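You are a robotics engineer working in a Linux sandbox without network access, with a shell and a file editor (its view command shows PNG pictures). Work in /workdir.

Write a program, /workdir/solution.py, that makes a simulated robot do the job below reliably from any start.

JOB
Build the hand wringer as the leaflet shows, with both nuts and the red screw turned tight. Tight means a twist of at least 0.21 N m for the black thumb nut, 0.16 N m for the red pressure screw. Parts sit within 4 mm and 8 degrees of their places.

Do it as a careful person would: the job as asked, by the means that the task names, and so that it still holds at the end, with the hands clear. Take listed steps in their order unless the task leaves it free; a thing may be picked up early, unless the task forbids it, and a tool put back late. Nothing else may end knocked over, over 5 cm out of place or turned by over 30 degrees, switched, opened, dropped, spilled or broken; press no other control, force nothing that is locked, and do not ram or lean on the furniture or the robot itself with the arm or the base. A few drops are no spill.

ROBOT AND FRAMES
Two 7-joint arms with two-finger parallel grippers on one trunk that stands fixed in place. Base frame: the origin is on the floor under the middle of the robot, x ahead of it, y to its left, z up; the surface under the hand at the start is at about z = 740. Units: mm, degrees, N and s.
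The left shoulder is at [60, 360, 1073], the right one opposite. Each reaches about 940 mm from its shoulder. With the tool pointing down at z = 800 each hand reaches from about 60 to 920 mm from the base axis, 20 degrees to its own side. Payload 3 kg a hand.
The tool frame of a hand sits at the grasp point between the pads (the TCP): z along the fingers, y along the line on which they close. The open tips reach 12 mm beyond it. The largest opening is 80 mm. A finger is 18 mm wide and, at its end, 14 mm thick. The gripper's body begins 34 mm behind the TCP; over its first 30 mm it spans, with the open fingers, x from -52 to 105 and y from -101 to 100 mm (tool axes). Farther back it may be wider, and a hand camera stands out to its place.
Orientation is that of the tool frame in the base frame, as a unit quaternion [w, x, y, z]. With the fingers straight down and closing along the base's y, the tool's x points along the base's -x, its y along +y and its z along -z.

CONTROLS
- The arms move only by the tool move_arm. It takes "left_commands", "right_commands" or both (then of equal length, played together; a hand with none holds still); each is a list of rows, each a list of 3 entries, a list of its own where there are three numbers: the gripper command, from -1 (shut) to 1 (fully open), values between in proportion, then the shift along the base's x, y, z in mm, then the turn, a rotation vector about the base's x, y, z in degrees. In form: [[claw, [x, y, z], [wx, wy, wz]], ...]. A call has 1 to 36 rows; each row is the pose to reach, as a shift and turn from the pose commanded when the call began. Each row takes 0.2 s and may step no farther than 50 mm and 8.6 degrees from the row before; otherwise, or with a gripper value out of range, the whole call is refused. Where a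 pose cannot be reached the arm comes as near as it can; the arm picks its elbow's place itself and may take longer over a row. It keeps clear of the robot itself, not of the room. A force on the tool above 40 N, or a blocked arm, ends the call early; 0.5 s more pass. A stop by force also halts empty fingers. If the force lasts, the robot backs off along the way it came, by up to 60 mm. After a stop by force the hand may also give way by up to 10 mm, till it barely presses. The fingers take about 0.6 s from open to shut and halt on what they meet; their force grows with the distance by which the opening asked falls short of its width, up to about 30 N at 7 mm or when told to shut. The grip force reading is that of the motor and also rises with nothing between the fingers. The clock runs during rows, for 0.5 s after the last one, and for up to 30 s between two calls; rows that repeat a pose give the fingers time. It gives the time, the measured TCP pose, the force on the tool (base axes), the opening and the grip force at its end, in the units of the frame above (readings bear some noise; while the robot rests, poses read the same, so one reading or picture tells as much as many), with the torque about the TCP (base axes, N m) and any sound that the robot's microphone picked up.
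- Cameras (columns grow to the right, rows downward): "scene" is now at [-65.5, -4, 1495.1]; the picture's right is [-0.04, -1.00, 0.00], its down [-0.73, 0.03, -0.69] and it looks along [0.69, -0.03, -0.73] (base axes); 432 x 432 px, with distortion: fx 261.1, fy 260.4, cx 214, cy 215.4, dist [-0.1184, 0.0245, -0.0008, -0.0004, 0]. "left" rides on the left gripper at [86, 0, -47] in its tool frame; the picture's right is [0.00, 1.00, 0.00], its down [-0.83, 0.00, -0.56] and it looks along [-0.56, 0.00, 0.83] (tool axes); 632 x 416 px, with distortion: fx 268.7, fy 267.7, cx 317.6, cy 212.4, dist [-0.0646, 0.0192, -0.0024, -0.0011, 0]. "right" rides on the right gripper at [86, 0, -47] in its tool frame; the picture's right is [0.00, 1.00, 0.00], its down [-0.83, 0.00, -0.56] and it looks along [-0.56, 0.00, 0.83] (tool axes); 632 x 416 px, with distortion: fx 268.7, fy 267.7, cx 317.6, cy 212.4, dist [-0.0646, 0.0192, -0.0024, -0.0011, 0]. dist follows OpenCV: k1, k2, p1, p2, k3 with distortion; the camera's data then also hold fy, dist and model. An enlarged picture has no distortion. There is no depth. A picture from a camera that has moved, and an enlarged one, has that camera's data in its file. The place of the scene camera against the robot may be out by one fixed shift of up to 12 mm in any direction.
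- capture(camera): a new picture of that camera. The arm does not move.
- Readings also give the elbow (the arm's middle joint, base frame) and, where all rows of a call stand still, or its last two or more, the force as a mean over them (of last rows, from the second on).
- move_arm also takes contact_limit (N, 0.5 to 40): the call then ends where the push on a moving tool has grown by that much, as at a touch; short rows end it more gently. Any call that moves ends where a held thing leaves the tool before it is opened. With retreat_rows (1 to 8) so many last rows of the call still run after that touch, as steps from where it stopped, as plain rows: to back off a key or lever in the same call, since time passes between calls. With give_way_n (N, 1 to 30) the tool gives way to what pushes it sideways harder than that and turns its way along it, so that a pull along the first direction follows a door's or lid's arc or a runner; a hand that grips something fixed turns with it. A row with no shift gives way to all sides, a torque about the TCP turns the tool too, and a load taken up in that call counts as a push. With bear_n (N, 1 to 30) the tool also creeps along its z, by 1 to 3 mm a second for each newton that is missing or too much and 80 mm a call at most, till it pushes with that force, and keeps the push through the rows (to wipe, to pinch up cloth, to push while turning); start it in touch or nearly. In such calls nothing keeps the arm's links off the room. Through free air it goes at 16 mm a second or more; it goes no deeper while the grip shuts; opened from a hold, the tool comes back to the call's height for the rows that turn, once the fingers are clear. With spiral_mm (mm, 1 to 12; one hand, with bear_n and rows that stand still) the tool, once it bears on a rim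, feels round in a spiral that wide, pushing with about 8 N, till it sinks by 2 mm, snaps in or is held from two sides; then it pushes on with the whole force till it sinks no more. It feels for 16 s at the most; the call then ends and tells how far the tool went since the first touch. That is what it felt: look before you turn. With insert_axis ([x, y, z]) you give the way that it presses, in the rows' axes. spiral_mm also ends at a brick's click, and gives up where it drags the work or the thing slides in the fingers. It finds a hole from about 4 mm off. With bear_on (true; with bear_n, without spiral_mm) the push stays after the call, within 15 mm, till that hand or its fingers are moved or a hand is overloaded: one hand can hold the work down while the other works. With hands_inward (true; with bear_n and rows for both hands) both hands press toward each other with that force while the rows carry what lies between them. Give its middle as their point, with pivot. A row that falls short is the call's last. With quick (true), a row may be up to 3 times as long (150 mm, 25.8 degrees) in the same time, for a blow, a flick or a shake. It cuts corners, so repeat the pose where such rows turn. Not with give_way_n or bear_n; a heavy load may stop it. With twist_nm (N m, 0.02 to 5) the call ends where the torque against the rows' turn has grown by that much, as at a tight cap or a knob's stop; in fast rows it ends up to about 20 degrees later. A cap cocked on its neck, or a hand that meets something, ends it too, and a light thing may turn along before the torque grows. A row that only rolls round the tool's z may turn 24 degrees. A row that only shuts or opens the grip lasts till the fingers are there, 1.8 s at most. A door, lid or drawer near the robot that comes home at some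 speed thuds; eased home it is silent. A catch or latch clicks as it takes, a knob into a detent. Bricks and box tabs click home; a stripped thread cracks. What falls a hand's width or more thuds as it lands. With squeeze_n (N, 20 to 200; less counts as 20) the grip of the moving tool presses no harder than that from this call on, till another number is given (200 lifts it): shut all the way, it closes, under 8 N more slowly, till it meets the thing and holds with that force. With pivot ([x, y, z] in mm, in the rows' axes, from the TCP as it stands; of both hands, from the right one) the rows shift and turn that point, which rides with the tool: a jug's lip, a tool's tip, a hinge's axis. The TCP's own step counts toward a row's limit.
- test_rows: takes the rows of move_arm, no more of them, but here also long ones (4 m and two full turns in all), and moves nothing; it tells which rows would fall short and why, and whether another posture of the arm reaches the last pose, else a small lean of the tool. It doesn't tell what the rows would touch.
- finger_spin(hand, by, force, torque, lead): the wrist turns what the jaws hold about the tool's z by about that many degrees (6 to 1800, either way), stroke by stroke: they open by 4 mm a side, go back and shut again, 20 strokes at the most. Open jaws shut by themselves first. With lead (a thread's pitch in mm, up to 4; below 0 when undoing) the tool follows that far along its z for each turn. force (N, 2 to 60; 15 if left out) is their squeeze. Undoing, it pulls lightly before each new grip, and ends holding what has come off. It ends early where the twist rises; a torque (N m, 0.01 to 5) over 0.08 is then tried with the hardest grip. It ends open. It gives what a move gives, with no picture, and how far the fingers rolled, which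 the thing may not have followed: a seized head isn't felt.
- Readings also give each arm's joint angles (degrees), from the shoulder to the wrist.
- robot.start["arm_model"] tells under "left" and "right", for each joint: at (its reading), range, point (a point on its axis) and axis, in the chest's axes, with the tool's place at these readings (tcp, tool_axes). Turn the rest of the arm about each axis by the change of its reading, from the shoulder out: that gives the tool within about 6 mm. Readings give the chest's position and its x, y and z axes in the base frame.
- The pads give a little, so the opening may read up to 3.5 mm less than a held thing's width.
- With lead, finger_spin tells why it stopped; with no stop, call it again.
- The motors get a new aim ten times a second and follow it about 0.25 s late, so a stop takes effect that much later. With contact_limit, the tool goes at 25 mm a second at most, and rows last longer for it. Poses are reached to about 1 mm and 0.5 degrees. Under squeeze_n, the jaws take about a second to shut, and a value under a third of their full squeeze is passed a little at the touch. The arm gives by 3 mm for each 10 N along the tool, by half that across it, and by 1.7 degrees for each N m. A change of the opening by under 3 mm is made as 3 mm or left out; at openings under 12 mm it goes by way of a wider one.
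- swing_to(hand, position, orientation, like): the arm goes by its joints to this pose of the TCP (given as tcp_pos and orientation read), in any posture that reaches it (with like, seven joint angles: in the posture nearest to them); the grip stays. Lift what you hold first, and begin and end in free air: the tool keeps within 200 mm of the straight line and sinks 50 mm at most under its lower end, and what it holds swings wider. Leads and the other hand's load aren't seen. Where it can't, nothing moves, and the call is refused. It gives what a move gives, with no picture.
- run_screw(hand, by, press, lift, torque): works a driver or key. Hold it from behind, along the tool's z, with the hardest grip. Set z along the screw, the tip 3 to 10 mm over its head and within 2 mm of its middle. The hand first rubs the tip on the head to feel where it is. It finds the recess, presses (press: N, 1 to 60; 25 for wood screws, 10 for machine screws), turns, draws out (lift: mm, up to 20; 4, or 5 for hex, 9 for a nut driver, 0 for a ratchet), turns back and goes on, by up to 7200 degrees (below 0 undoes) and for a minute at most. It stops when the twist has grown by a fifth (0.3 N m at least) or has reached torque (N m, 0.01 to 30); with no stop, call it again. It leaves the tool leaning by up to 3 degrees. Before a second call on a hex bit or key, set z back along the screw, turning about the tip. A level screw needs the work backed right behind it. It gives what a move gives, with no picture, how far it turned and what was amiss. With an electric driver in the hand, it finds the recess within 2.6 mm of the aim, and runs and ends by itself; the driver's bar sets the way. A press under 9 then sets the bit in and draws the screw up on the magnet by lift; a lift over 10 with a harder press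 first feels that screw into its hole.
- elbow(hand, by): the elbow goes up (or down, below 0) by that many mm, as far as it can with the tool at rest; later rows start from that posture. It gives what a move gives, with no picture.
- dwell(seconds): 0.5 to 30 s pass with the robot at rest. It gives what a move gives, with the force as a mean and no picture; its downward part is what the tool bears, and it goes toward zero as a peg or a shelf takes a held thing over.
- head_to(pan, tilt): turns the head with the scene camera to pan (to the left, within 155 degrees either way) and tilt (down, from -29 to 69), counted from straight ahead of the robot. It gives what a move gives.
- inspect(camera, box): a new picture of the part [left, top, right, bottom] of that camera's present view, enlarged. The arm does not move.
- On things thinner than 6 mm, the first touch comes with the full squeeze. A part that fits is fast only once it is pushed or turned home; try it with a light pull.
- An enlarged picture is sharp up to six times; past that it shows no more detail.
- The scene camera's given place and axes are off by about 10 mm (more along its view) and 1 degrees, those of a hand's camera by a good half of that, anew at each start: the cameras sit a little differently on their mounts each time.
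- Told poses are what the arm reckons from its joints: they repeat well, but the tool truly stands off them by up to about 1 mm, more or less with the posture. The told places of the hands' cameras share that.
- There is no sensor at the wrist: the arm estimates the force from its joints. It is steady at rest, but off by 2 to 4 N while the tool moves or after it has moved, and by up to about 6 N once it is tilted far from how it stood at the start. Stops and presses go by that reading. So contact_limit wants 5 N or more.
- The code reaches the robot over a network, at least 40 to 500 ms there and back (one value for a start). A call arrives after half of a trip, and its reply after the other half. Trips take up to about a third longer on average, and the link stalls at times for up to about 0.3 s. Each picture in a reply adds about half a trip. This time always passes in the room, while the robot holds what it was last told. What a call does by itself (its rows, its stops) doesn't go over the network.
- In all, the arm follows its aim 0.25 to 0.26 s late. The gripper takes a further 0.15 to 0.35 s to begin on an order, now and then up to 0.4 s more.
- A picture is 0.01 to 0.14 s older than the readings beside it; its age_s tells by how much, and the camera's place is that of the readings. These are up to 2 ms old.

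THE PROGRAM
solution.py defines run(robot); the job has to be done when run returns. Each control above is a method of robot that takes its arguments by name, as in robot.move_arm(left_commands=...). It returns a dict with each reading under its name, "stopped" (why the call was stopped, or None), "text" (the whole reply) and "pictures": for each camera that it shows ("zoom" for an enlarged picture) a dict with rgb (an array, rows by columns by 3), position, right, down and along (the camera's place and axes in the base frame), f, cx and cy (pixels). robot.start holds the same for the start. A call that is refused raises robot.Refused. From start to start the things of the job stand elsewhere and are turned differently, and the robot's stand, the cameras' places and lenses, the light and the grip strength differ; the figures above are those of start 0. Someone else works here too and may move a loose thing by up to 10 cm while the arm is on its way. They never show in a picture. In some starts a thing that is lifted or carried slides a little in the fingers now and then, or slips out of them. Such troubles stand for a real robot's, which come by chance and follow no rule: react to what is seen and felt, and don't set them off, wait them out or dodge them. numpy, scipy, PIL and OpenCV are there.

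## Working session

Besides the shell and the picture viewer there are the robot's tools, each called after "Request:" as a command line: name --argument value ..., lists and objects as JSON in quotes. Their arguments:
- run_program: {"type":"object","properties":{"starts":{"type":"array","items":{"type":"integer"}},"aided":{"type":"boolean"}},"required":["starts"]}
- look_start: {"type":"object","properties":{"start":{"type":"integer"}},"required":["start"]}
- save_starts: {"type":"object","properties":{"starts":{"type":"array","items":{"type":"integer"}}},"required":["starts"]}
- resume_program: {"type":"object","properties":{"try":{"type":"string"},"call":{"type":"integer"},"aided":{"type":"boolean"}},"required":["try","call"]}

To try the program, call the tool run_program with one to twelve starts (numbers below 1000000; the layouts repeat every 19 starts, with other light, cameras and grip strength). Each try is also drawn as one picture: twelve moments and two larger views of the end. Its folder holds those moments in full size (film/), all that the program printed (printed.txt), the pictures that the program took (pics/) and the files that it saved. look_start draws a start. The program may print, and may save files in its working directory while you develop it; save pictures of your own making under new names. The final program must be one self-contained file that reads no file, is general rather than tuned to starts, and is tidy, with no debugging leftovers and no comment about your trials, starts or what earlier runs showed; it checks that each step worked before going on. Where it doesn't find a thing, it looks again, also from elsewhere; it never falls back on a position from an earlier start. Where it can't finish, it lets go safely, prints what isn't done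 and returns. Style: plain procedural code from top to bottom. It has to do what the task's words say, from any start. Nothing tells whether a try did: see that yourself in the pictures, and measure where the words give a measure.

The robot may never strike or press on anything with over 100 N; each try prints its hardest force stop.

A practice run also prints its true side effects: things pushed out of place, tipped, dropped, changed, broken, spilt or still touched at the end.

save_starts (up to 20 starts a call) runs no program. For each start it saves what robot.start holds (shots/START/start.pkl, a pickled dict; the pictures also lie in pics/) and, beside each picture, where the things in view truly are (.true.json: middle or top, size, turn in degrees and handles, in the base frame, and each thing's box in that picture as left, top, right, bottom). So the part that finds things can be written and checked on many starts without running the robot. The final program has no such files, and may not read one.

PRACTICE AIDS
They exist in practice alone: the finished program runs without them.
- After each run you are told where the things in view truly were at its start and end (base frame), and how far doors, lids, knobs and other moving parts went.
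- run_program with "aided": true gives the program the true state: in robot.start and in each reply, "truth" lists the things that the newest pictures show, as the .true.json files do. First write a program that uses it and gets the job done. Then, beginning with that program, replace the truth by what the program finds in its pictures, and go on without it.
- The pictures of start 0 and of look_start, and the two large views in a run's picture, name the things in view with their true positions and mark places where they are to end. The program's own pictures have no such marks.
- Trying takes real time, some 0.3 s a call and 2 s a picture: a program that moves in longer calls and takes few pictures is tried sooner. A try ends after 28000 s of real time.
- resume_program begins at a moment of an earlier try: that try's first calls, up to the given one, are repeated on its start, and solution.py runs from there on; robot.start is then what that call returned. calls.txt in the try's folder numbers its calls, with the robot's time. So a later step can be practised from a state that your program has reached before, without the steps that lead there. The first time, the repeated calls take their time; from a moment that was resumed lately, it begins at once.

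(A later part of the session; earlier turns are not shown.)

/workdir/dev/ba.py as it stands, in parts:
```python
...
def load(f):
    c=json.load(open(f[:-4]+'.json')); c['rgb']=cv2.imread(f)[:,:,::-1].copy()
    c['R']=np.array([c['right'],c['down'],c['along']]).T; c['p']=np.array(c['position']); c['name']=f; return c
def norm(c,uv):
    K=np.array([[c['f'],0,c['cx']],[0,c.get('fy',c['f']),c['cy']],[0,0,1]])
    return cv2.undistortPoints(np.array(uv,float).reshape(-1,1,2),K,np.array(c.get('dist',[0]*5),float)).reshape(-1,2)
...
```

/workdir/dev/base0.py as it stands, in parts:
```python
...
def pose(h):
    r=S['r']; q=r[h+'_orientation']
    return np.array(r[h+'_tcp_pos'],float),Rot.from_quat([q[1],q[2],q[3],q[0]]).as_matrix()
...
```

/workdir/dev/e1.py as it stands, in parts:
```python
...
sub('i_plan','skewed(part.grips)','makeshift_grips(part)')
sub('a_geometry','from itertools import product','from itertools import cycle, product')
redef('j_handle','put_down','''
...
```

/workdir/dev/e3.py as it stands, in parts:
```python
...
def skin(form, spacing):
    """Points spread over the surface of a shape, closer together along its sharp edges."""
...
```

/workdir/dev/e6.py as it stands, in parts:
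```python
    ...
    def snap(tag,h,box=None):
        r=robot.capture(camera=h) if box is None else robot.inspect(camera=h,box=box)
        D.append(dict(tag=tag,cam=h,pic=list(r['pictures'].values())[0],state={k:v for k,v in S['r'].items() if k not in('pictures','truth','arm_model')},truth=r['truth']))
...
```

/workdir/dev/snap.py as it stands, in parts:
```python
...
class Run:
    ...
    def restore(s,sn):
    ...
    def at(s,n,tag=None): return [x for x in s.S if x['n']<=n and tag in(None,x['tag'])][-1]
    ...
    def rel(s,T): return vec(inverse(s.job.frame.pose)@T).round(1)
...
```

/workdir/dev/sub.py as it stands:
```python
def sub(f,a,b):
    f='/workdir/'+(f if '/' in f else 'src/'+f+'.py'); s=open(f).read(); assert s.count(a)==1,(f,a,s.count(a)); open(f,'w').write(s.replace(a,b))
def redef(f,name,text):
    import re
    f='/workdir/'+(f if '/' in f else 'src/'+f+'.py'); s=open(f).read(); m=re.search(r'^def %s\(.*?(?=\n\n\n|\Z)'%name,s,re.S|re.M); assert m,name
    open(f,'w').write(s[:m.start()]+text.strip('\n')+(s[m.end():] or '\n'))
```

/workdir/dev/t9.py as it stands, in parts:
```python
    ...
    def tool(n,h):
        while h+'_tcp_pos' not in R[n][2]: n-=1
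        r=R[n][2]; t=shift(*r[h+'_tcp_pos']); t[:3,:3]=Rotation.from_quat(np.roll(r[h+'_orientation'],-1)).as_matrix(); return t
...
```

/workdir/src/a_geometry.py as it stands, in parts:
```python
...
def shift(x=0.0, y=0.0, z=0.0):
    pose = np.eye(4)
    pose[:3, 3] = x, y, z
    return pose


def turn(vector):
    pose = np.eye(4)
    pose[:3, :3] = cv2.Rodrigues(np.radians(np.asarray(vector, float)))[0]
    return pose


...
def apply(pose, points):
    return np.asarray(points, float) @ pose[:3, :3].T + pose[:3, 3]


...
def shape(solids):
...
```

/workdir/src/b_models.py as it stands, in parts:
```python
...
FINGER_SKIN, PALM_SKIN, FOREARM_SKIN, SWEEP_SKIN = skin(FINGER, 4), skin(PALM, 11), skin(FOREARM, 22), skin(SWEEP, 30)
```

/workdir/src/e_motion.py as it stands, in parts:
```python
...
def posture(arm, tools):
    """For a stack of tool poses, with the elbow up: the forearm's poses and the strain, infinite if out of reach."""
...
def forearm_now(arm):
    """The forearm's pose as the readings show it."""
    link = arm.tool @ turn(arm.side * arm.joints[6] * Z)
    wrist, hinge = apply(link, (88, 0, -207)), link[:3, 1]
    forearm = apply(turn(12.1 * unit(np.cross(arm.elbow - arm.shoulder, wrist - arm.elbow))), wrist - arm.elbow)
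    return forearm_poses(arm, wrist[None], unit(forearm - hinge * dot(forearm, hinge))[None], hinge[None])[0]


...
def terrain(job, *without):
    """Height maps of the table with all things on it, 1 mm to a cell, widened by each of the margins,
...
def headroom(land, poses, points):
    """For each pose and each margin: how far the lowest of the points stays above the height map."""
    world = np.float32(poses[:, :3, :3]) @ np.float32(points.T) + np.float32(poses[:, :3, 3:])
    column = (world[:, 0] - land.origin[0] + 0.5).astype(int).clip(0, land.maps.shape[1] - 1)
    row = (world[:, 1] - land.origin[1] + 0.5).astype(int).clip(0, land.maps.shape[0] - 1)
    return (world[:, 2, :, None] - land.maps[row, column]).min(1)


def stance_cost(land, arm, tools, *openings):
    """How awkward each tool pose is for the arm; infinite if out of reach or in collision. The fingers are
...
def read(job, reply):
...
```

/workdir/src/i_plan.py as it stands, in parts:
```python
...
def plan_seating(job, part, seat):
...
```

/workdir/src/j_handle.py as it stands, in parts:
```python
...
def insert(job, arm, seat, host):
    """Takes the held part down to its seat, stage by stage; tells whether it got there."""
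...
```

```bash
cd /workdir; cp dev/solution_042.py solution.py; ls runs/045_start454/pics | tail -8; cat > dev/u2.py <<'E'
import glob,pickle,re,sys
for f in sorted(glob.glob('/workdir/runs/0[34]*/rec.pkl')):
    fh=open(f,'rb'); n=0; out=[]; top=None
    try:
        while True:
            name,k,r=pickle.load(fh); t=r.get('text','')
            for l in t.split('\n'):
                if 'leant' in l or 'struck' in l or 'ram' in l.split(): out.append((n,name,l,r.get('left_tcp_pos') if 'left' in l else r.get('right_tcp_pos')))
                if 'hardest press' in l: top=l
            n+=1
    except EOFError: pass
    if out or top: print(f.split('/')[-2],top,len(out),out[:4])
print('done',len(glob.glob('/workdir/runs/0[34]*/rec.pkl')))
E
python3 dev/u2.py; sed -n '1,150p' src/e_motion.py
```

```text
283_left.json
283_left.png
284_scene.json
284_scene.png
285_zoom.json
285_zoom.png
done 57
# ---------------------------------------------------------------- reach and clearance

DOWN = turn(180 * Y)
MARGINS = (1.5, 3, 6, 11, 18)
TOUCH = 7


class Unfinished(Exception):
    """The job cannot go on."""


def forearm_poses(arm, wrist, forearm, hinge):
    poses = np.tile(np.eye(4), (len(wrist), 1, 1))
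    poses[:, :3] = np.stack([-forearm, -arm.side * hinge, arm.side * np.cross(forearm, hinge), wrist], axis=2)
    return poses


def posture(arm, tools):
    """For a stack of tool poses, with the elbow up: the forearm's poses and the strain, infinite if out of reach."""
    along = tools[:, :3, 2]
    flange = tools[:, :3, 3] - 207 * along
    forearm = unit(flange - arm.shoulder)
    for _ in range(6):
        ahead = forearm + 0.18 * unit(flange - arm.shoulder)
        ahead = unit(ahead - along * dot(ahead, along)[:, None])
        wrist = flange - 88 * ahead
        span, line = norm(wrist - arm.shoulder, axis=1), unit(wrist - arm.shoulder)
        bend = np.arccos(np.clip((span ** 2 + 392.8 ** 2 - 326.6 ** 2) / (2 * 392.8 * span), -1, 1)) + np.radians(12.1)
        forearm = np.cos(bend)[:, None] * line - np.sin(bend)[:, None] * unit(Z - line * line[:, 2:])
    hinge = np.cross(ahead, along)
    roll = np.degrees(np.arctan2(-arm.side * dot(tools[:, :3, 0], hinge), -dot(tools[:, :3, 0], ahead)))
    roll = (roll + 225) % 360 - 225
    lean = angle(hinge, np.cross(Z, line))
    strain = (span - 660).clip(0) / 30 + np.abs(roll + 45) / 400 + lean / 60 + (lean - 60).clip(0) / 5
    able = (span > 250) & (span < 704) & (roll > -200) & (roll < 108) & (lean < 100) & (dot(forearm, ahead) > 0.1)
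    return forearm_poses(arm, wrist, forearm, hinge), np.where(able, strain, np.inf)


def forearm_now(arm):
    """The forearm's pose as the readings show it."""
    link = arm.tool @ turn(arm.side * arm.joints[6] * Z)
    wrist, hinge = apply(link, (88, 0, -207)), link[:3, 1]
    forearm = apply(turn(12.1 * unit(np.cross(arm.elbow - arm.shoulder, wrist - arm.elbow))), wrist - arm.elbow)
    return forearm_poses(arm, wrist[None], unit(forearm - hinge * dot(forearm, hinge))[None], hinge[None])[0]


def hand_bodies(tool, opening):
    fingers = [Record(shape=FINGER, pose=tool @ turn(a * Z) @ shift(y=opening / 2)) for a in (0, 180)]
    return fingers + [Record(shape=PALM, pose=tool)]


def known(job, *without):
    return [body for body in job.bodies if body.pose is not None and not any(body is other for other in without)]


def terrain(job, *without):
    """Height maps of the table with all things on it, 1 mm to a cell, widened by each of the margins,
    and how far ahead the hand may go without coming near the wall."""
    origin = job.board.pose[:2, 3] - (550, 800)
    heights = np.full((1600, 1100), job.board.pose[2, 3] - BOARD_HEIGHT, np.float32)
    for body in known(job, *without):
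        pose = shift(*-origin) @ body.pose
        for piece in body.shape.solids:
            points, planes = apply(pose, piece.corners), piece.planes @ inverse(pose)
            cells = points[:, :2].round().clip(0, (1099, 1599)).astype(np.int32)
            low, size = cells.min(0), np.ptp(cells, axis=0) + 1
            footprint = cv2.fillConvexPoly(np.zeros(size[::-1], np.uint8), cv2.convexHull(cells - low), 1)
            cells, roof = np.argwhere(footprint.T) + low, planes[planes[:, 2] > 0.05]
            tops = (-(cells @ roof[:, :2].T + roof[:, 3]) / roof[:, 2]).min(1).clip(None, points[:, 2].max())
            heights[cells[:, 1], cells[:, 0]] = np.maximum(heights[cells[:, 1], cells[:, 0]], tops)
    discs = [cv2.getStructuringElement(cv2.MORPH_ELLIPSE, (2 * int(margin) + 1,) * 2) for margin in MARGINS]
    maps = np.dstack([cv2.dilate(heights, disc) for disc in discs])
    return Record(origin=origin, maps=maps, farthest=job.board.pose[0, 3] + 290)


def headroom(land, poses, points):
    """For each pose and each margin: how far the lowest of the points stays above the height map."""
    world = np.float32(poses[:, :3, :3]) @ np.float32(points.T) + np.float32(poses[:, :3, 3:])
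    column = (world[:, 0] - land.origin[0] + 0.5).astype(int).clip(0, land.maps.shape[1] - 1)
    row = (world[:, 1] - land.origin[1] + 0.5).astype(int).clip(0, land.maps.shape[0] - 1)
    return (world[:, 2, :, None] - land.maps[row, column]).min(1)


def stance_cost(land, arm, tools, *openings):
    """How awkward each tool pose is for the arm; infinite if out of reach or in collision. The fingers are
    checked at each of the openings."""
    forearms, cost = posture(arm, tools)
    tilt, ahead = angle(tools[:, :3, 2], -Z), tools[:, 0, 3] - 200 * tools[:, 0, 2].clip(None, 0)
    cost = np.where((tilt < 72) & (ahead < land.farthest), cost + tilt / 25, np.inf)
    for pose in arm.balked:
        cost += 5 * np.exp(-norm((tools - pose) / (0.6, 0.6, 0.6, 150), axis=(1, 2)) ** 2)
    able = np.flatnonzero(np.isfinite(cost))
    for some in np.array_split(able, len(able) // 300 + 1):
        clear = headroom(land, tools[some], PALM_SKIN)[:, 1:] > MARGINS[1:]
        clear &= headroom(land, forearms[some], FOREARM_SKIN)[:, [-2, -1, -1, -1]] > 8
        for side, opening in product((0, 180), openings):
            fingers = tools[some] @ turn(side * Z)
            fingers[:, :3, 3] += fingers[:, :3, 1] * np.resize(opening, len(tools))[some, None] / 2
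            clear &= headroom(land, fingers, FINGER_SKIN)[:, :-1] > 1
        cost[some] += np.array([np.inf, 4, 1.5, 0.4, 0])[clear.sum(1)]
    return cost


def between(arm, start, goal, step):
    """Tool poses from start to goal, turning the way round that the wrist allows."""
    ends = []
    for pose in (start, goal):
        lean = swing(-Z, pose[:3, 2])
        yaw = arm.side * turn_vector(turn(-lean) @ pose @ DOWN)[2]
        ends.append(np.r_[pose[:3, 3], lean, arm.side * ((yaw + 245) % 360 - 245)])
    change = ends[1] - ends[0]
    count = int(max(norm(change[:3]) / step, (norm(change[3:6]) + abs(change[6])) / 8)) + 1
    stops = [ends[0] + change * k / count for k in range(1, count + 1)]
    return [shift(*stop[:3]) @ turn(stop[3:6]) @ turn(stop[6] * Z) @ DOWN for stop in stops]


def route(land, arm, goal):
    """Tool poses up, across and down towards the goal, as far as they are clear in any posture of the arm;
    None if there is no way."""
    fingers = [apply(turn(a * Z) @ shift(y=y), FINGER.corners) for a in (0, 180) for y in (10, 40)]
    points, step, clearance = np.vstack([PALM_SKIN, SWEEP_SKIN, *fingers]), 45, 14
    if arm.held is not None:
        points, step, clearance = np.vstack([points, apply(arm.hold, skin(arm.held.shape, 12))]), 30, 28
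    low = shift(z=max(0, 14 - headroom(land, goal[None], points)[0, -1])) @ goal
    for height in np.arange(max(min(arm.tool[2, 3], low[2, 3]), land.maps[0, 0, 0] + 105), 1200, 12):
        a, b = (shift(z=max(0, height - pose[2, 3])) @ pose for pose in (arm.tool, low))
        if headroom(land, np.array([a] + between(arm, a, b, 18)), points)[:, -1].min() > clearance:
            legs = [(c, d) for c, d in ((arm.tool, a), (a, b), (b, low)) if not np.allclose(c, d)]
            return [pose for c, d in legs for pose in between(arm, c, d, step) + [d]] + [low]
    return None


# ---------------------------------------------------------------- moving

def read(job, reply):
    for arm in job.arms:
        if arm.name + '_tcp_pos' in reply:
            arm.tool = shift(*reply[arm.name + '_tcp_pos'])
            arm.tool[:3, :3] = Rotation.from_quat(np.roll(reply[arm.name + '_orientation'], -1)).as_matrix()
            arm.gap, arm.moment = reply[arm.name + '_opening'], np.array(reply[arm.name + '_moment'])
            arm.joints, arm.elbow = np.array(reply[arm.name + '_joint angles']), np.array(reply[arm.name + '_elbow'])
            if arm.held is not None:
                arm.held.pose = arm.tool @ arm.hold


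def order(job, control, **arguments):
    reply = getattr(job.robot, control)(**arguments)
    read(job, reply)
    return reply
```

```bash
cd /workdir; python3 - <<'E'
import cv2,numpy as np
d='/workdir/runs/045_start454/'
import glob; print(sorted(glob.glob(d+'film/*')))
ims=[cv2.imread(d+'pics/285_zoom.png'),cv2.imread(d+'pics/283_left.png'),cv2.imread(d+'pics/284_scene.png')]
ims=[cv2.resize(i,(int(i.shape[1]*520/i.shape[0]),520)) for i in ims]
cv2.imwrite('/tmp/a.png',np.hstack(ims))
E
grep -n -A12 "^FINGER\b\|^FINGER =\|^PALM =" src/*.py | cut -c1-170 | head -50; python3 - <<'E'
import pickle
fh=open('/workdir/runs/041_start436/rec.pkl','rb')
for i in range(70): name,k,r=pickle.load(fh)
print(name,[x for x in r if x!='pictures']); print(r['text'][-500:])
E
```

```text
['/workdir/runs/045_start454/film/00_327s.png', '/workdir/runs/045_start454/film/01_344s.png', '/workdir/runs/045_start454/film/02_344s.png', '/workdir/runs/045_start454/film/03_372s.png', '/workdir/runs/045_start454/film/04_393s.png', '/workdir/runs/045_start454/film/05_435s.png', '/workdir/runs/045_start454/film/06_435s.png', '/workdir/runs/045_start454/film/07_463s.png', '/workdir/runs/045_start454/film/08_489s.png', '/workdir/runs/045_start454/film/09_511s.png', '/workdir/runs/045_start454/film/10_511s.png', '/workdir/runs/045_start454/film/11_511s.png']
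src/b_models.py:108:FINGER = shape([box((-9, 9), (0, 14), (-6, 12), ROBOT),
src/b_models.py-109-                solid([*product((-9, 9), (6, 14), [-6]), *product((-10.5, 10.5), (15, 26), (-24, -34))], ROBOT)])
src/b_models.py:110:PALM = shape([solid([*product((-18, 18), (-101, 101), [-34]), *product((-21, 21), (-101, 101), [-100])], ROBOT),
src/b_models.py-111-              box((-52, -30), (-16, 16), (-80, -45), ROBOT), box((72, 108), (-17, 17), (-84, -46), ROBOT),
src/b_models.py-112-              solid([*product([20], (-8, 8), (-88, -102)), *product([80], (-8, 8), (-62, -76))], ROBOT),
src/b_models.py-113-              prism(circle(46), (-265, -100), ROBOT), box((-35, 35), (-90, 90), (-140, -105), ROBOT)])
src/b_models.py-114-# The forearm is drawn from the wrist joint, with x towards the elbow and y towards the robot's middle.
src/b_models.py-115-FOREARM = shape([solid([(x, y, z) for x, z in circle(56) for y in (-55, 130)]
src/b_models.py-116-                       + [(x, y, z) for x, z in circle(58, 330) for y in (-60, 65)], ROBOT)])
src/b_models.py-117-# The room round the hand that the forearm's end may take up, whatever the posture.
src/b_models.py-118-SWEEP = shape([prism(circle(200), (-265, -150), ROBOT)])
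src/b_models.py-119-FINGER_SKIN, PALM_SKIN, FOREARM_SKIN, SWEEP_SKIN = skin(FINGER, 4), skin(PALM, 11), skin(FOREARM, 22), skin(SWEEP, 30)
src/b_models.py-120-
src/b_models.py-121-
move_arm ['stopped', 'text', 'time_s', 'left_tcp_pos', 'left_orientation', 'left_contact_force', 'left_moment', 'left_opening', 'left_grip_force', 'left_joint angles', 'left_elbow', 'right_tcp_pos', 'right_orientation', 'right_contact_force', 'right_moment', 'right_opening', 'right_grip_force', 'right_joint angles', 'right_elbow', "right joints allow a turn about the tool's z of", 'chest position', 'chest axes', 'head pan, tilt']
8.9]
right_tcp_pos: [563.9, 50.6, 795.1]
right_orientation: [-0.004, 0.709, -0.705, 0.007]
right_contact_force: [-1.0, -0.4, -1.2]
right_moment: [0.23, -0.09, 0.1]
right_opening: 56.1
right_grip_force: 25.9
right_joint angles: [34.0, 40.1, 5.5, 103.7, -7.3, 35.8, -46.2]
right_elbow: [277.0, -204.1, 1262.0]
right joints allow a turn about the tool's z of: [200.0, -190.0]
chest position: [0.0, -0.0, 1072.8]
chest axes: [[1.0, 0.0, 0.0], [0.0, 1.0, 0.0], [0.0, 0.0, 1.0]]
head pan, tilt: [0.1, 46.9]
```

View /tmp/a.png

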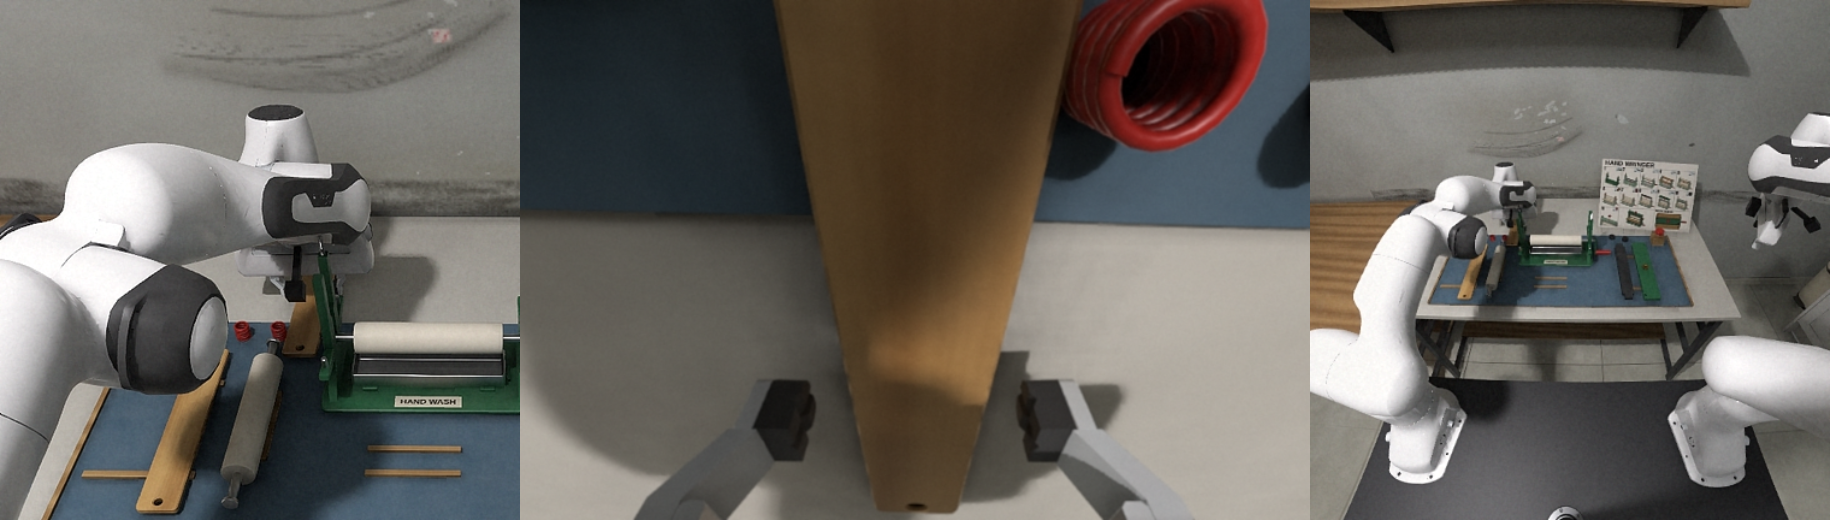

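```bash
cd /workdir; cat > dev/u3.py <<'E'
exec(open('/workdir/dev/snap.py').read())
sn=pickle.load(open('/workdir/dev/data/survey_454.pkl','rb'))
r=Run('044_start454'); s=r.at(36,'plan'); job=r.job
arm=job.arms[0]
read(job,{'left_tcp_pos':[837.1,239.9,775.2],'left_orientation':[0.002,-0.014,1.0,-0.007],'left_opening':64,'left_moment':[0,0,0],'left_joint angles':[11.7,69.6,-6.0,51.3,7.5,59.1,7.4],'left_elbow':[379.8,302.0,1106.2]})
part=job.parts[3]; part.pose=shift(842,241,747)@turn(90*Z)
land=terrain(job,part)
print('stud',apply(job.frame.pose,(22.5,127.5,222)))
for dz in (0,-8,-16):
    T=shift(z=dz)@arm.tool; F,c=posture(arm,T[None]); print(dz,vec(F[0]),c,headroom(land,F,FOREARM_SKIN),stance_cost(land,arm,T[None],64))
F=forearm_now(arm); print('now',vec(F),headroom(land,F[None],FOREARM_SKIN),'stud in forearm',apply(inverse(F),apply(job.frame.pose,(22.5,127.5,222))))
print(F); print(r.R[0][2].get('arm_model'))
print(len(FOREARM_SKIN))
E
OMP_NUM_THREADS=1 python3 dev/u3.py; sed -n '/^def skin/,/^$/p' src/*.py; sed -n '/^def has_room/,/^$/p;/^def unwind/,/^$/p' src/*.py
```

```text
def skin(form, spacing):
    """Points spread over the surface of a shape, closer together along its sharp edges."""
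    sharp = form.edges[dot(form.edges[:, 6:9], form.edges[:, 9:12]) < 0.5, :3]
    points = [some[np.unique((some / size).round(), axis=0, return_index=True)[1]]
              for some, size in ((np.vstack([form.corners, form.edges[:, :3]]), spacing), (sharp, spacing / 3))]
    for piece in form.solids:
        spans = zip(piece.corners.min(0), piece.corners.max(0))
        grid = np.array(list(product(*[np.linspace(a, b, int((b - a) / spacing) + 2) for a, b in spans])))
        depth = (grid @ piece.planes[:, :3].T + piece.planes[:, 3]).max(1)
        points.append(grid[(depth < 0.01) & (depth > -spacing / 2)])
    return np.vstack(points)

def has_room(land, arm, goal):
    """Whether the forearm, as it stands now, stays clear when the tool goes down to the goal."""
    pose = shift(*goal[:3, 3] - arm.tool[:3, 3]) @ forearm_now(arm)
    return headroom(land, pose[None], FOREARM_SKIN)[0, 2] > 2

def unwind(job, arm):
    """Lifts the hand over everything and swings the arm back into its usual posture."""
    slide(job, arm, shift(z=max(0, 1170 - arm.tool[2, 3])) @ arm.tool, 25)
    if arm.tool[2, 3] > 1030:
        with suppress(job.robot.Refused):
            order(job, 'swing_to', hand=arm.name, position=[540, 330 * arm.side, 1180], orientation=[0, 0, 1, 0],
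                  like=arm.usual_joints)
Traceback (most recent call last):
  File "/workdir/dev/u3.py", line 7, in <module>
    land=terrain(job,part)
  File "/workdir/src/e_motion.py", line 59, in terrain
    origin = job.board.pose[:2, 3] - (550, 800)
             ~~~~~~~~~~~~~~^^^^^^^
TypeError: 'NoneType' object is not subscriptable
```

```bash
cd /workdir; cat dev/snap.py; sed -i "s/^r=Run('044_start454'); s=r.at(36,'plan'); job=r.job/r=Run('044_start454'); job=r.job\nfor b,p in zip(job.bodies,sn['poses']): b.pose=p/" dev/u3.py;  OMP_NUM_THREADS=1 python3 dev/u3.py
```

```text
exec(open('/workdir/dev/k1.py').read().split("if sys.argv[0]")[0])
import os
class Run:
    def __init__(s,name):
        s.name=name; s.d='/workdir/runs/'+name; s.R=records(s.d); s.S=pickle.load(open(s.d+'/snaps.pkl','rb'))
        files=[x for x in sorted(glob.glob(s.d+'/pics/*.png'),key=lambda x:int(os.path.basename(x).split('_')[0])) if 'zoom' in x]
        s.files=dict(zip([i for i,r in enumerate(s.R) if r[0]=='inspect'],files))
        st=s.R[0][2]
        for p in st['pictures'].values(): p['rgb']=cv2.imdecode(p['rgb'],1) if p['rgb'].ndim<3 else p['rgb']
        s.job=set_up(Record(start=st))
    def restore(s,sn):
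        job=s.job
        for b,p in zip(job.bodies,sn['poses']): b.pose=p
        for b,p in zip(job.parts,sn['seats']): b.seat=p
        job.leaflet.shape=leaflet_shape(sn['leaf'])
        for a,v in zip(job.arms,sn['arms']):
            vars(a).update(v); a.held=None if v['held'] is None else job.bodies[v['held']]
        for c,v in zip((job.scene,job.arms[0].camera,job.arms[1].camera),sn['cams']): c.mount,c.gain,c.place=v
        return job,job.bodies[sn['part']],job.arms[sn['arm']=='right']
    def at(s,n,tag=None): return [x for x in s.S if x['n']<=n and tag in(None,x['tag'])][-1]
    def picture(s,i):
        job=s.job; cam=dict(scene=job.scene,left=job.arms[0].camera,right=job.arms[1].camera)[s.R[i][1]['camera']]
        for j in range(max(0,i-6),i+1): read(job,s.R[j][2])
        robot=[b for a in job.arms for b in hand_bodies(a.tool,a.gap)+[Record(shape=FOREARM,pose=forearm_now(a))]]
        p=make_picture(loadpic(s.files[i]),cam.mount,cam.gain,robot); p.cam=cam.name; p.n=i; return p
    def pictures(s,sn,most=9):
        nxt=min([x['n'] for x in s.S if x['n']>sn['n']]+[1e9])
        return [s.picture(i) for i in sorted(s.files) if sn['n']<i<=nxt][:most]
    def rel(s,T): return vec(inverse(s.job.frame.pose)@T).round(1)
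def crop(p,part,bodies,size=200,targets=None,pad=1.7):
    u=project(p,corners(part)); c=(u.min(0)+u.max(0))/2; h=np.ptp(u,axis=0).max()*pad/2; sc=size/2/h
    im=draw(p,[part] if targets is None else targets,bodies,sc); return cv2.getRectSubPix(im,(size,size),tuple(map(float,(c+.5)*sc)))
def label(im,t): cv2.putText(im,str(t),(2,12),0,0.42,(0,255,255),1); return im
stud [687.46 177.95 970.17]
0 [749.14 255.39 981.64  45.62  -2.19 165.7 ] [1.58] [[81.04 81.04 81.04 53.31 -9.07]] [5.62]
-8 [749.14 255.38 973.64  46.01  -2.22 165.6 ] [inf] [[ 73.1   73.1   73.1   45.78 -16.93]] [inf]
-16 [749.14 255.37 965.64  46.33  -2.24 165.52] [inf] [[ 65.15  65.15  65.15  38.16 -24.82]] [inf]
now [748.68 251.67 981.69  45.91  -1.19 168.04] [[81.07 81.07 81.07 81.07 -9.1 ]] stud in forearm [ 39.66  79.36 -38.  ]
[[ -0.86  -0.1    0.51 748.68]
 [  0.09  -0.99  -0.04 251.67]
 [  0.51   0.01   0.86 981.69]
 [  0.     0.     0.     1.  ]]
None
690
```

```bash
cd /workdir; cat > dev/u4.py <<'E'
exec(open('/workdir/dev/snap.py').read())
rng=np.random.default_rng(0)
def worst(form,pts,name,margins=(3,6,11,18)):
    # a stud tip touching the underside: how much headroom do the samples report?
    out=[]
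    for k in range(1500):
        R=turn(rng.normal(0,[25,25,90]))@(turn(-25*Y) if name=='fore' else DOWN)
        piece=form.solids[rng.integers(len(form.solids))]
        w=rng.dirichlet(np.ones(len(piece.corners))*0.15); p=apply(R,w@piece.corners)
        low=np.inf
        for s in form.solids:
            pl=s.planes@inverse(R); dn=pl[pl[:,2]<-1e-3]; z=(-(dn[:,:2]@p[:2]+dn[:,3])/dn[:,2]).max()
            if (pl[:,:3]@[*p[:2],z]+pl[:,3]).max()<0.05: low=min(low,z)
        W=apply(R,pts); d=norm(W[:,:2]-p[:2],axis=1)
        out.append([np.min(W[d<2.85+m,2]-low,initial=99) for m in margins])
    out=np.array(out); print(name,len(pts),'p90',np.percentile(out,90,axis=0).round(1),'p99',np.percentile(out,99,axis=0).round(1),'max',out.max(0).round(1))
for sp in(22,16,13,11): worst(FOREARM,skin(FOREARM,sp),'fore')
for sp in(11,8): worst(PALM,skin(PALM,sp),'palm')
worst(SWEEP,SWEEP_SKIN,'sweep')
E
OMP_NUM_THREADS=1 python3 dev/u4.py; sed -n '/^def circle/,/^$/p;/^def solid/,/^def /p;/^def shape/,/^def /p' src/*.py
```

```text
fore 690 p90 [99. 99. 99. 99.] p99 [99. 99. 99. 99.] max [99. 99. 99. 99.]
fore 1109 p90 [99. 99. 99. 99.] p99 [99. 99. 99. 99.] max [99. 99. 99. 99.]
fore 1228 p90 [99. 99. 99. 99.] p99 [99. 99. 99. 99.] max [99. 99. 99. 99.]
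fore 1731 p90 [99. 99. 99. 99.] p99 [99. 99. 99. 99.] max [99. 99. 99. 99.]
palm 2861 p90 [ 1.4 -0.5 -1.5 -2.5] p99 [68.  46.2 24.5 -0.3] max [99.  78.4 74.2 18.7]
palm 4473 p90 [ 0.2 -0.7 -1.4 -2.5] p99 [52.3 31.3 12.1 -0.2] max [99.  61.4 41.1 24.6]
sweep 810 p90 [99.  99.  99.   0.8] p99 [99.  99.  99.   3.7] max [99. 99. 99. 99.]
def solid(corners, colour, bevel=0.0):
    """A convex solid: its corners, its face planes and points along its edges."""
    hull = ConvexHull(np.asarray(corners, float))
    normals, edges = hull.equations[:, :3], []
    for face, k in product(range(len(normals)), range(3)):
        other = hull.neighbors[face, k]
        if other > face and normals[face] @ normals[other] < 0.9999:
            a, b = hull.points[hull.simplices[face, [k - 1, k - 2]]]
            count = int(norm(b - a) / 1.5) + 1
            along = (np.arange(count)[:, None] + 0.5) / count
            shared = [*unit(b - a), *normals[face], *normals[other], norm(b - a) / count, bevel]
            edges.append(np.hstack([a + along * (b - a), np.tile(shared, (count, 1))]))
    return Record(corners=hull.points[hull.vertices], planes=np.unique(hull.equations.round(5), axis=0),
                  edges=np.vstack(edges), colour=colour)


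def prism(outline, span, colour, bevel=0.0, axis='z'):
def circle(radius, a=0.0, b=0.0):
    count = 12 if radius < 8 else 20
    steps = np.arange(count) * 2 * np.pi / count
    return np.column_stack([np.cos(steps), np.sin(steps)]) * radius * (1 + 1.65 / count ** 2) + (a, b)

def shape(solids):
    corners = np.vstack([s.corners for s in solids])
    low, high = corners.min(0), corners.max(0)
    return Record(solids=solids, corners=corners, low=low, high=high, middle=(low + high) / 2,
                  planes=np.vstack([s.planes for s in solids]), colours=np.array([s.colour for s in solids]),
                  starts=np.cumsum([0] + [len(s.planes) for s in solids[:-1]]),
                  edges=np.vstack([s.edges for s in solids]),
                  edge_solid=np.repeat(np.arange(len(solids)), [len(s.edges) for s in solids]))


def middle(body):
```

```bash
cd /workdir; python3 - <<'E'
import sys; sys.path.insert(0,'dev')
from sub import sub
sub('b_models' if 'def skin' in open('src/b_models.py').read() else 'a_geometry',"""        depth = (grid @ piece.planes[:, :3].T + piece.planes[:, 3]).max(1)
        points.append(grid[(depth < 0.01) & (depth > -spacing / 2)])
""","""        heights = grid @ piece.planes[:, :3].T + piece.planes[:, 3]
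        feet = grid - heights.max(1)[:, None] * piece.planes[heights.argmax(1), :3]
        on_face = (feet @ piece.planes[:, :3].T + piece.planes[:, 3]).max(1) < 0.01
        points.append(feet[on_face & (np.abs(heights.max(1)) < 0.6 * spacing)])
""")
E
grep -n "skin(" src/*.py | cut -c1-160; OMP_NUM_THREADS=1 python3 dev/u4.py;  OMP_NUM_THREADS=1 python3 dev/u3.py | head -6; head -20 dev/k1.py | cut -c1-200
```

```text
src/b_models.py:95:def skin(form, spacing):
src/b_models.py:121:FINGER_SKIN, PALM_SKIN, FOREARM_SKIN, SWEEP_SKIN = skin(FINGER, 4), skin(PALM, 11), skin(FOREARM, 22), skin(SWEEP, 30)
src/e_motion.py:123:        points, step, clearance = np.vstack([points, apply(arm.hold, skin(arm.held.shape, 12))]), 30, 28
src/i_plan.py:58:    goals, costs, body = [], [], skin(part.shape, 10)
fore 1152 p90 [99.  99.   1.1 -1.9] p99 [99.  99.   5.5 -0.4] max [99.  99.  99.   0.1]
fore 1967 p90 [99.   2.6 -0.9 -2.9] p99 [99.  99.   0.1 -0.9] max [99.  99.   1.  -0.3]
fore 2514 p90 [99.   0.4 -1.7 -3.8] p99 [99.   2.1 -0.5 -1. ] max [99.   3.7 -0.1 -0.2]
fore 3669 p90 [ 2.1 -0.4 -1.9 -3.7] p99 [99.   0.3 -0.5 -1.1] max [99.   1.  -0.1 -0.2]
palm 3506 p90 [ 0.1 -0.8 -1.7 -2.7] p99 [ 4.3 -0.1 -0.4 -0.6] max [71.5  0.4 -0.  -0. ]
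palm 5779 p90 [-0.3 -1.  -1.8 -2.6] p99 [ 0.3 -0.2 -0.4 -0.5] max [ 0.8 -0.  -0.  -0.1]
sweep 974 p90 [99.  99.  99.   0.7] p99 [99.  99.  99.   3.2] max [99.  99.  99.   6.1]
stud [687.46 177.95 970.17]
0 [749.14 255.39 981.64  45.62  -2.19 165.7 ] [1.58] [[-21.32 -21.32 -21.32 -21.32 -32.02]] [inf]
-8 [749.14 255.38 973.64  46.01  -2.22 165.6 ] [inf] [[-29.07 -29.07 -29.07 -29.07 -39.86]] [inf]
-16 [749.14 255.37 965.64  46.33  -2.24 165.52] [inf] [[-36.86 -36.86 -36.86 -36.86 -47.72]] [inf]
now [748.68 251.67 981.69  45.91  -1.19 168.04] [[ 29.52   5.36 -21.44 -21.72 -32.08]] stud in forearm [ 39.66  79.36 -38.  ]
[[ -0.86  -0.1    0.51 748.68]
exec(open('/workdir/dev/lib.py').read())
def records(d):
    out=[]; f=open(d+'/rec.pkl','rb')
    try:
        while True: out.append(pickle.load(f))
    except EOFError: return out
def fk(model,q,chest):
    T=shift(*chest); pts=[]; axs=[]
    J=[dict(point=p,axis=a,at=t) for p,a,t in zip(model['point'],model['axis'],model['at'])]
    for j,a in zip(J,q):
        pts.append(apply(T,j['point'])); axs.append(T[:3,:3]@j['axis']); T=T@turn_about(np.array(j['point'],float),np.array(j['axis'])*(a-j['at']))
    return np.array(pts),np.array(axs)
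def samples(pat):
  D=[]
  for d in sorted(glob.glob(pat)):
    R=records(d); job=Record(arms=[Record(name=n,side=s,shoulder=np.array([60,360*s,1073]),held=None) for n,s in (('left',1),('right',-1))])
    for l in open(d+'/log.txt'):
        if 'POSE' in l and 'True' in l:
            n,k,r=R[int(l.split('#')[1].split()[0])]; read(job,r); arm=job.arms['right' in l]
            D.append((d[-2:],Record(**vars(arm)),*fk(R[0][2]['arm_model'][arm.name],arm.joints,(0,0,1073))))
```

```bash
cd /workdir; sed -i 's/skin(FOREARM, 22)/skin(FOREARM, 16)/' src/b_models.py; cat > dev/u5.py <<'E'
exec(open('/workdir/dev/snap.py').read())
new=dict(skin=skin,FINGER_SKIN=FINGER_SKIN,PALM_SKIN=PALM_SKIN,FOREARM_SKIN=FOREARM_SKIN)
src=open('/workdir/dev/src_042/b_models.py').read(); ns=dict(globals()); exec(src,ns); old={k:ns[k] for k in new}
for name in sys.argv[1:]:
    r=Run(name); low=[]
    for sn in r.S:
        if sn['tag']!='plan': continue
        job,part,_=r.restore(sn)
        sort=next(k for k in job.kit if k.name==part.name); k=sum(p.seat is not None for p in job.parts if p.name==part.name)
        seat=sort.seats[min(k,len(sort.seats)-1)]; res=[]
        for G in(old,new):
            globals().update(G); t=time.time(); m=plan_seating(job,part,job.frame.pose@seat); res.append((m,time.time()-t))
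        (a,ta),(b,tb)=res
        d=lambda m:None if m is None else (m.arm.name,round(float(m.cost),1),vec(m.grip.pose@DOWN).round().tolist())
        if (a is None)!=(b is None) or a is not None and abs(a.cost-b.cost)>0.7: print(name,sn['n'],part.name,round(job.frame.pose[0,3]),d(a),'->',d(b),round(ta,1),round(tb,1),flush=True)
    # true postures that touched nothing
    job=r.job; snaps=[s for s in r.S]; si=-1; worst=[]
    for n,(nm,k,rep) in enumerate(r.R):
        ch=False
        while si+1<len(snaps) and snaps[si+1]['n']<=n: si+=1; ch=True
        if si<0 or nm!='move_arm': continue
        if ch: r.restore(snaps[si]); land=None
        read(job,rep); arm=job.arms['right_commands' in k]
        if arm.tool[2,3]>900: continue
        if land is None: land=terrain(job,job.bodies[snaps[si]['part']])
        h=headroom(land,forearm_now(arm)[None],FOREARM_SKIN)[0]; worst.append((round(float(h[3]),1),round(float(h[2]),1),n,job.bodies[snaps[si]['part']].name))
    print(name,'lowest',sorted(worst)[:1],flush=True)
E
export OMP_NUM_THREADS=1; (python3 dev/u5.py $(cd runs; ls -d 041_*) > /tmp/u5a.txt 2>&1 &  python3 dev/u5.py $(cd runs; ls -d 037_*) > /tmp/u5b.txt 2>&1; wait); cat /tmp/u5a.txt /tmp/u5b.txt | cut -c1-220
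```

```text
Traceback (most recent call last):
  File "/workdir/dev/u5.py", line 25, in <module>
    if land is None: land=terrain(job,job.bodies[snaps[si]['part']])
       ^^^^
NameError: name 'land' is not defined. Did you mean: 'handb'?
037_start412 405 red spring 515 ('left', 3.4, [2.0, 0.0, 23.0, 0.0, 12.0, 0.0]) -> ('left', 7.4, [2.0, 0.0, 23.0, 0.0, 12.0, 0.0]) 1.7 2.7
Traceback (most recent call last):
  File "/workdir/dev/u5.py", line 25, in <module>
    if land is None: land=terrain(job,job.bodies[snaps[si]['part']])
       ^^^^
NameError: name 'land' is not defined. Did you mean: 'handb'?
```

```bash
cd /workdir; python3 - <<'E'
s=open('dev/u5.py').read()
s=s.replace("""        if si<0 or nm!='move_arm': continue
        if ch: r.restore(snaps[si]); land=None
""","""        if ch: r.restore(snaps[si]); land=None
        if si<0 or nm!='move_arm': continue
""")
open('dev/u5.py','w').write(s)
E
export OMP_NUM_THREADS=1; (python3 dev/u5.py $(cd runs; ls -d 041_*) > /tmp/u5a.txt 2>&1 &  python3 dev/u5.py $(cd runs; ls -d 037_*) > /tmp/u5b.txt 2>&1; wait); cat /tmp/u5a.txt /tmp/u5b.txt | cut -c1-220
```

```text
041_start436 lowest [(17.3, 21.8, 951, 'crank roller')]
041_start437 lowest [(20.5, 28.4, 854, 'crank roller')]
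041_start438 lowest [(-9.2, 56.0, 414, 'red spring')]
041_start439 422 red spring 515 ('left', 3.9, [2.0, 0.0, 23.0, 0.0, 12.0, 0.0]) -> ('left', 5.0, [2.0, 0.0, 23.0, 0.0, 12.0, 0.0]) 2.0 3.0
041_start439 lowest [(15.9, 20.3, 806, 'crank roller')]
041_start440 lowest [(13.3, 23.6, 922, 'crank roller')]
041_start441 lowest [(139.9, 139.9, 71, 'drip gutter')]
041_start442 424 red spring 516 ('left', 8.8, [1.0, 0.0, 21.0, 0.0, 10.0, 0.0]) -> ('left', 12.8, [1.0, 0.0, 21.0, 0.0, 10.0, 0.0]) 2.2 2.8
041_start442 lowest [(16.1, 21.7, 924, 'crank roller')]
041_start443 lowest [(13.4, 16.4, 855, 'crank roller')]
041_start444 lowest [(-37.9, -11.1, 74, 'drip gutter')]
041_start445 lowest [(11.5, 30.9, 425, 'red spring')]
041_start446 lowest [(-15.6, 90.6, 73, 'drip gutter')]
041_start447 432 red spring 565 ('left', 7.4, [2.0, 0.0, 23.0, 0.0, 12.0, 0.0]) -> ('left', 12.7, [1.0, 0.0, 21.0, 0.0, 10.0, 0.0]) 2.0 2.8
041_start447 lowest [(18.8, 20.7, 822, 'crank roller')]
037_start412 405 red spring 515 ('left', 3.4, [2.0, 0.0, 23.0, 0.0, 12.0, 0.0]) -> ('left', 7.4, [2.0, 0.0, 23.0, 0.0, 12.0, 0.0]) 1.9 2.9
037_start412 lowest [(8.9, 21.5, 532, 'thumb nut')]
037_start413 lowest [(10.5, 11.5, 865, 'crank roller')]
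037_start414 421 red spring 515 ('left', 8.8, [1.0, 0.0, 21.0, 0.0, 10.0, 0.0]) -> ('left', 12.8, [1.0, 0.0, 21.0, 0.0, 10.0, 0.0]) 2.2 2.8
037_start414 lowest [(-33.5, -6.7, 112, 'drip gutter')]
037_start415 422 red spring 516 ('left', 7.5, [2.0, 0.0, 23.0, 0.0, 12.0, 0.0]) -> ('left', 12.8, [1.0, 0.0, 21.0, 0.0, 10.0, 0.0]) 1.9 2.6
037_start415 435 red spring 516 ('left', 10.6, [2.0, 0.0, 23.0, 0.0, 12.0, 0.0]) -> ('left', 12.7, [2.0, 0.0, 23.0, 0.0, 12.0, 0.0]) 2.3 2.7
037_start415 446 red spring 516 ('left', 15.0, [2.0, 0.0, 23.0, 0.0, 12.0, 0.0]) -> ('left', 15.9, [2.0, 0.0, 23.0, 0.0, 12.0, 0.0]) 2.1 2.9
037_start415 lowest [(5.1, 52.2, 471, 'red spring')]
037_start416 597 thumb nut 665 ('right', 6.0, [3.0, 0.0, 17.0, 0.0, 20.0, 0.0]) -> ('right', 6.9, [3.0, 0.0, 17.0, 0.0, 20.0, 0.0]) 1.9 2.9
037_start416 lowest [(-12.7, 32.7, 344, 'red spring')]
037_start417 lowest [(1.1, 116.4, 567, 'thumb nut')]
037_start418 403 red spring 515 ('left', 8.8, [1.0, 0.0, 21.0, 0.0, 10.0, 0.0]) -> ('left', 10.7, [1.0, 0.0, 18.0, 0.0, 10.0, 0.0]) 2.4 3.0
037_start418 lowest [(9.2, 11.0, 120, 'crank roller')]
037_start419 421 red spring 515 ('left', 8.8, [1.0, 0.0, 21.0, 0.0, 10.0, 0.0]) -> ('left', 10.7, [1.0, 0.0, 18.0, 0.0, 10.0, 0.0]) 2.1 2.8
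037_start419 lowest [(-32.3, -6.8, 78, 'drip gutter')]
037_start420 388 red spring 514 ('left', 3.4, [2.0, 0.0, 23.0, 0.0, 12.0, 0.0]) -> ('left', 7.4, [2.0, 0.0, 23.0, 0.0, 12.0, 0.0]) 2.0 2.9
037_start420 lowest [(16.1, 17.7, 718, 'crank roller')]
037_start421 lowest [(13.8, 17.1, 765, 'crank roller')]
037_start422 lowest [(15.2, 18.3, 762, 'crank roller')]
037_start423 351 red spring 515 ('left', 8.8, [1.0, 0.0, 21.0, 0.0, 10.0, 0.0]) -> ('left', 11.8, [1.0, 0.0, 18.0, 0.0, 10.0, 0.0]) 2.1 2.8
037_start423 lowest [(18.3, 20.1, 638, 'crank roller')]
```

```bash
cd /workdir; cat > dev/u6.py <<'E'
exec(open('/workdir/dev/snap.py').read())
new=dict(FINGER_SKIN=FINGER_SKIN,PALM_SKIN=PALM_SKIN,FOREARM_SKIN=FOREARM_SKIN)
src=open('/workdir/dev/src_042/b_models.py').read(); ns=dict(globals()); exec(src,ns); old={k:ns[k] for k in new}
for name,n in (('037_start412',405),('037_start414',421),('041_start447',432),('037_start415',422)):
    r=Run(name); job,part,_=r.restore(r.at(n,'plan'))
    sort=next(k for k in job.kit if k.name==part.name); k=sum(p.seat is not None for p in job.parts if p.name==part.name)
    out=[]
    for key in (None,*new):
        globals().update(old)
        if key: globals()[key]=new[key]
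        m=plan_seating(job,part,job.frame.pose@sort.seats[k]); out.append((key,round(float(m.cost),1)))
    print(name,r.rel(part.pose),r.rel(m.goal@m.grip.pose@DOWN),r.rel(part.pose@m.same@m.grip.pose@DOWN),out)
for name,n in (('041_start444',74),('037_start414',112),('037_start419',78),('041_start446',73),('037_start416',344)):
    r=Run(name); job,part,_=r.restore(r.at(n)); read(job,r.R[n][2]); arm=job.arms['right_commands' in r.R[n][1]]; F=forearm_now(arm)
    print(name,r.at(n)['tag'],arm.name,r.rel(arm.tool@DOWN),arm.joints,[apply(inverse(F)@job.frame.pose,(22.5*e,127.5*e,222)).round() for e in(1,-1)],[apply(inverse(F)@job.frame.pose,(x*e,127.5*e,195)).round() for e in(1,-1) for x in(-30,)])
E
OMP_NUM_THREADS=1 python3 dev/u6.py
```

```text
037_start412 [  85.2  225.8    1.4    0.1   -0.  -131. ] [ -1.7 127.  173.6 -18.8   0.  179. ] [  83.8  224.9   24.2   15.4    4.6 -145.3] [(None, 3.4), ('FINGER_SKIN', 3.4), ('PALM_SKIN', 3.8), ('FOREARM_SKIN', 7.4)]
037_start414 [ 85.3 225.7   0.9  -0.    0.1  47.1] [   1.4 -127.   171.7    0.    10.    -0. ] [  84.4  224.7   21.7   11.5    5.  -132.4] [(None, 8.8), ('FINGER_SKIN', 8.8), ('PALM_SKIN', 8.8), ('FOREARM_SKIN', 12.8)]
041_start447 [ 85.2 225.5   0.3  -0.1   0.  139.9] [ -1.4 127.  171.7 -15.7   0.  179.3] [  84.3  224.4   21.2   11.4    5.2 -129.7] [(None, 7.4), ('FINGER_SKIN', 7.4), ('PALM_SKIN', 7.4), ('FOREARM_SKIN', 12.7)]
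037_start415 [ 84.4 224.9   0.5   0.2   0.  128.8] [ -1.7 127.  173.6 -18.8   0.  179. ] [  82.9  224.2   23.3   16.1    3.5 -155.4] [(None, 7.5), ('FINGER_SKIN', 7.5), ('PALM_SKIN', 9.3), ('FOREARM_SKIN', 7.5)]
041_start444 measure right [-0.1 -0.7 31.3  0.  -0.1 90.2] [ 24.6  43.4  15.2 102.3 -17.4  36.4 -40.3] [array([-133.,   65., -152.]), array([  1., -65.,  28.])] [array([-134.,  106., -108.]), array([ -41., -105.,   17.])]
037_start414 measure right [-0.7  1.1 31.2 -1.   0.6 90.5] [ 22.8  35.   14.8 118.2 -19.4  29.4 -38.4] [array([-111.,   57., -167.]), array([ -2., -65.,  34.])] [array([-118.,   98., -126.]), array([ -42., -106.,   19.])]
037_start419 measure right [-0.2  0.4 33.5 -0.4  0.1 90.3] [ 25.7  34.2  11.8 118.9 -14.7  28.2 -41.7] [array([-110.,   66., -166.]), array([ -6., -69.,  29.])] [array([-117.,  105., -123.]), array([ -46., -108.,   11.])]
041_start446 measure right [ 0.  -6.4 30.1 -0.  -0.9 90.4] [ 32.6  41.9   6.2 104.1  -7.3  33.5 -47.1] [array([-124.,   82., -157.]), array([ -7., -73.,  15.])] [array([-125.,  118., -110.]), array([ -50., -109.,   -2.])]
037_start416 grasp left [ 86.1 280.2  23.5   0.3   8.2  -4.1] [ 12.   53.7 -12.2  81.2  12.   54.7  -7.8] [array([  0., 144., -22.]), array([ 48., 396., -60.])] [array([ 20., 142., -78.]), array([ -9., 400., -44.])]
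```

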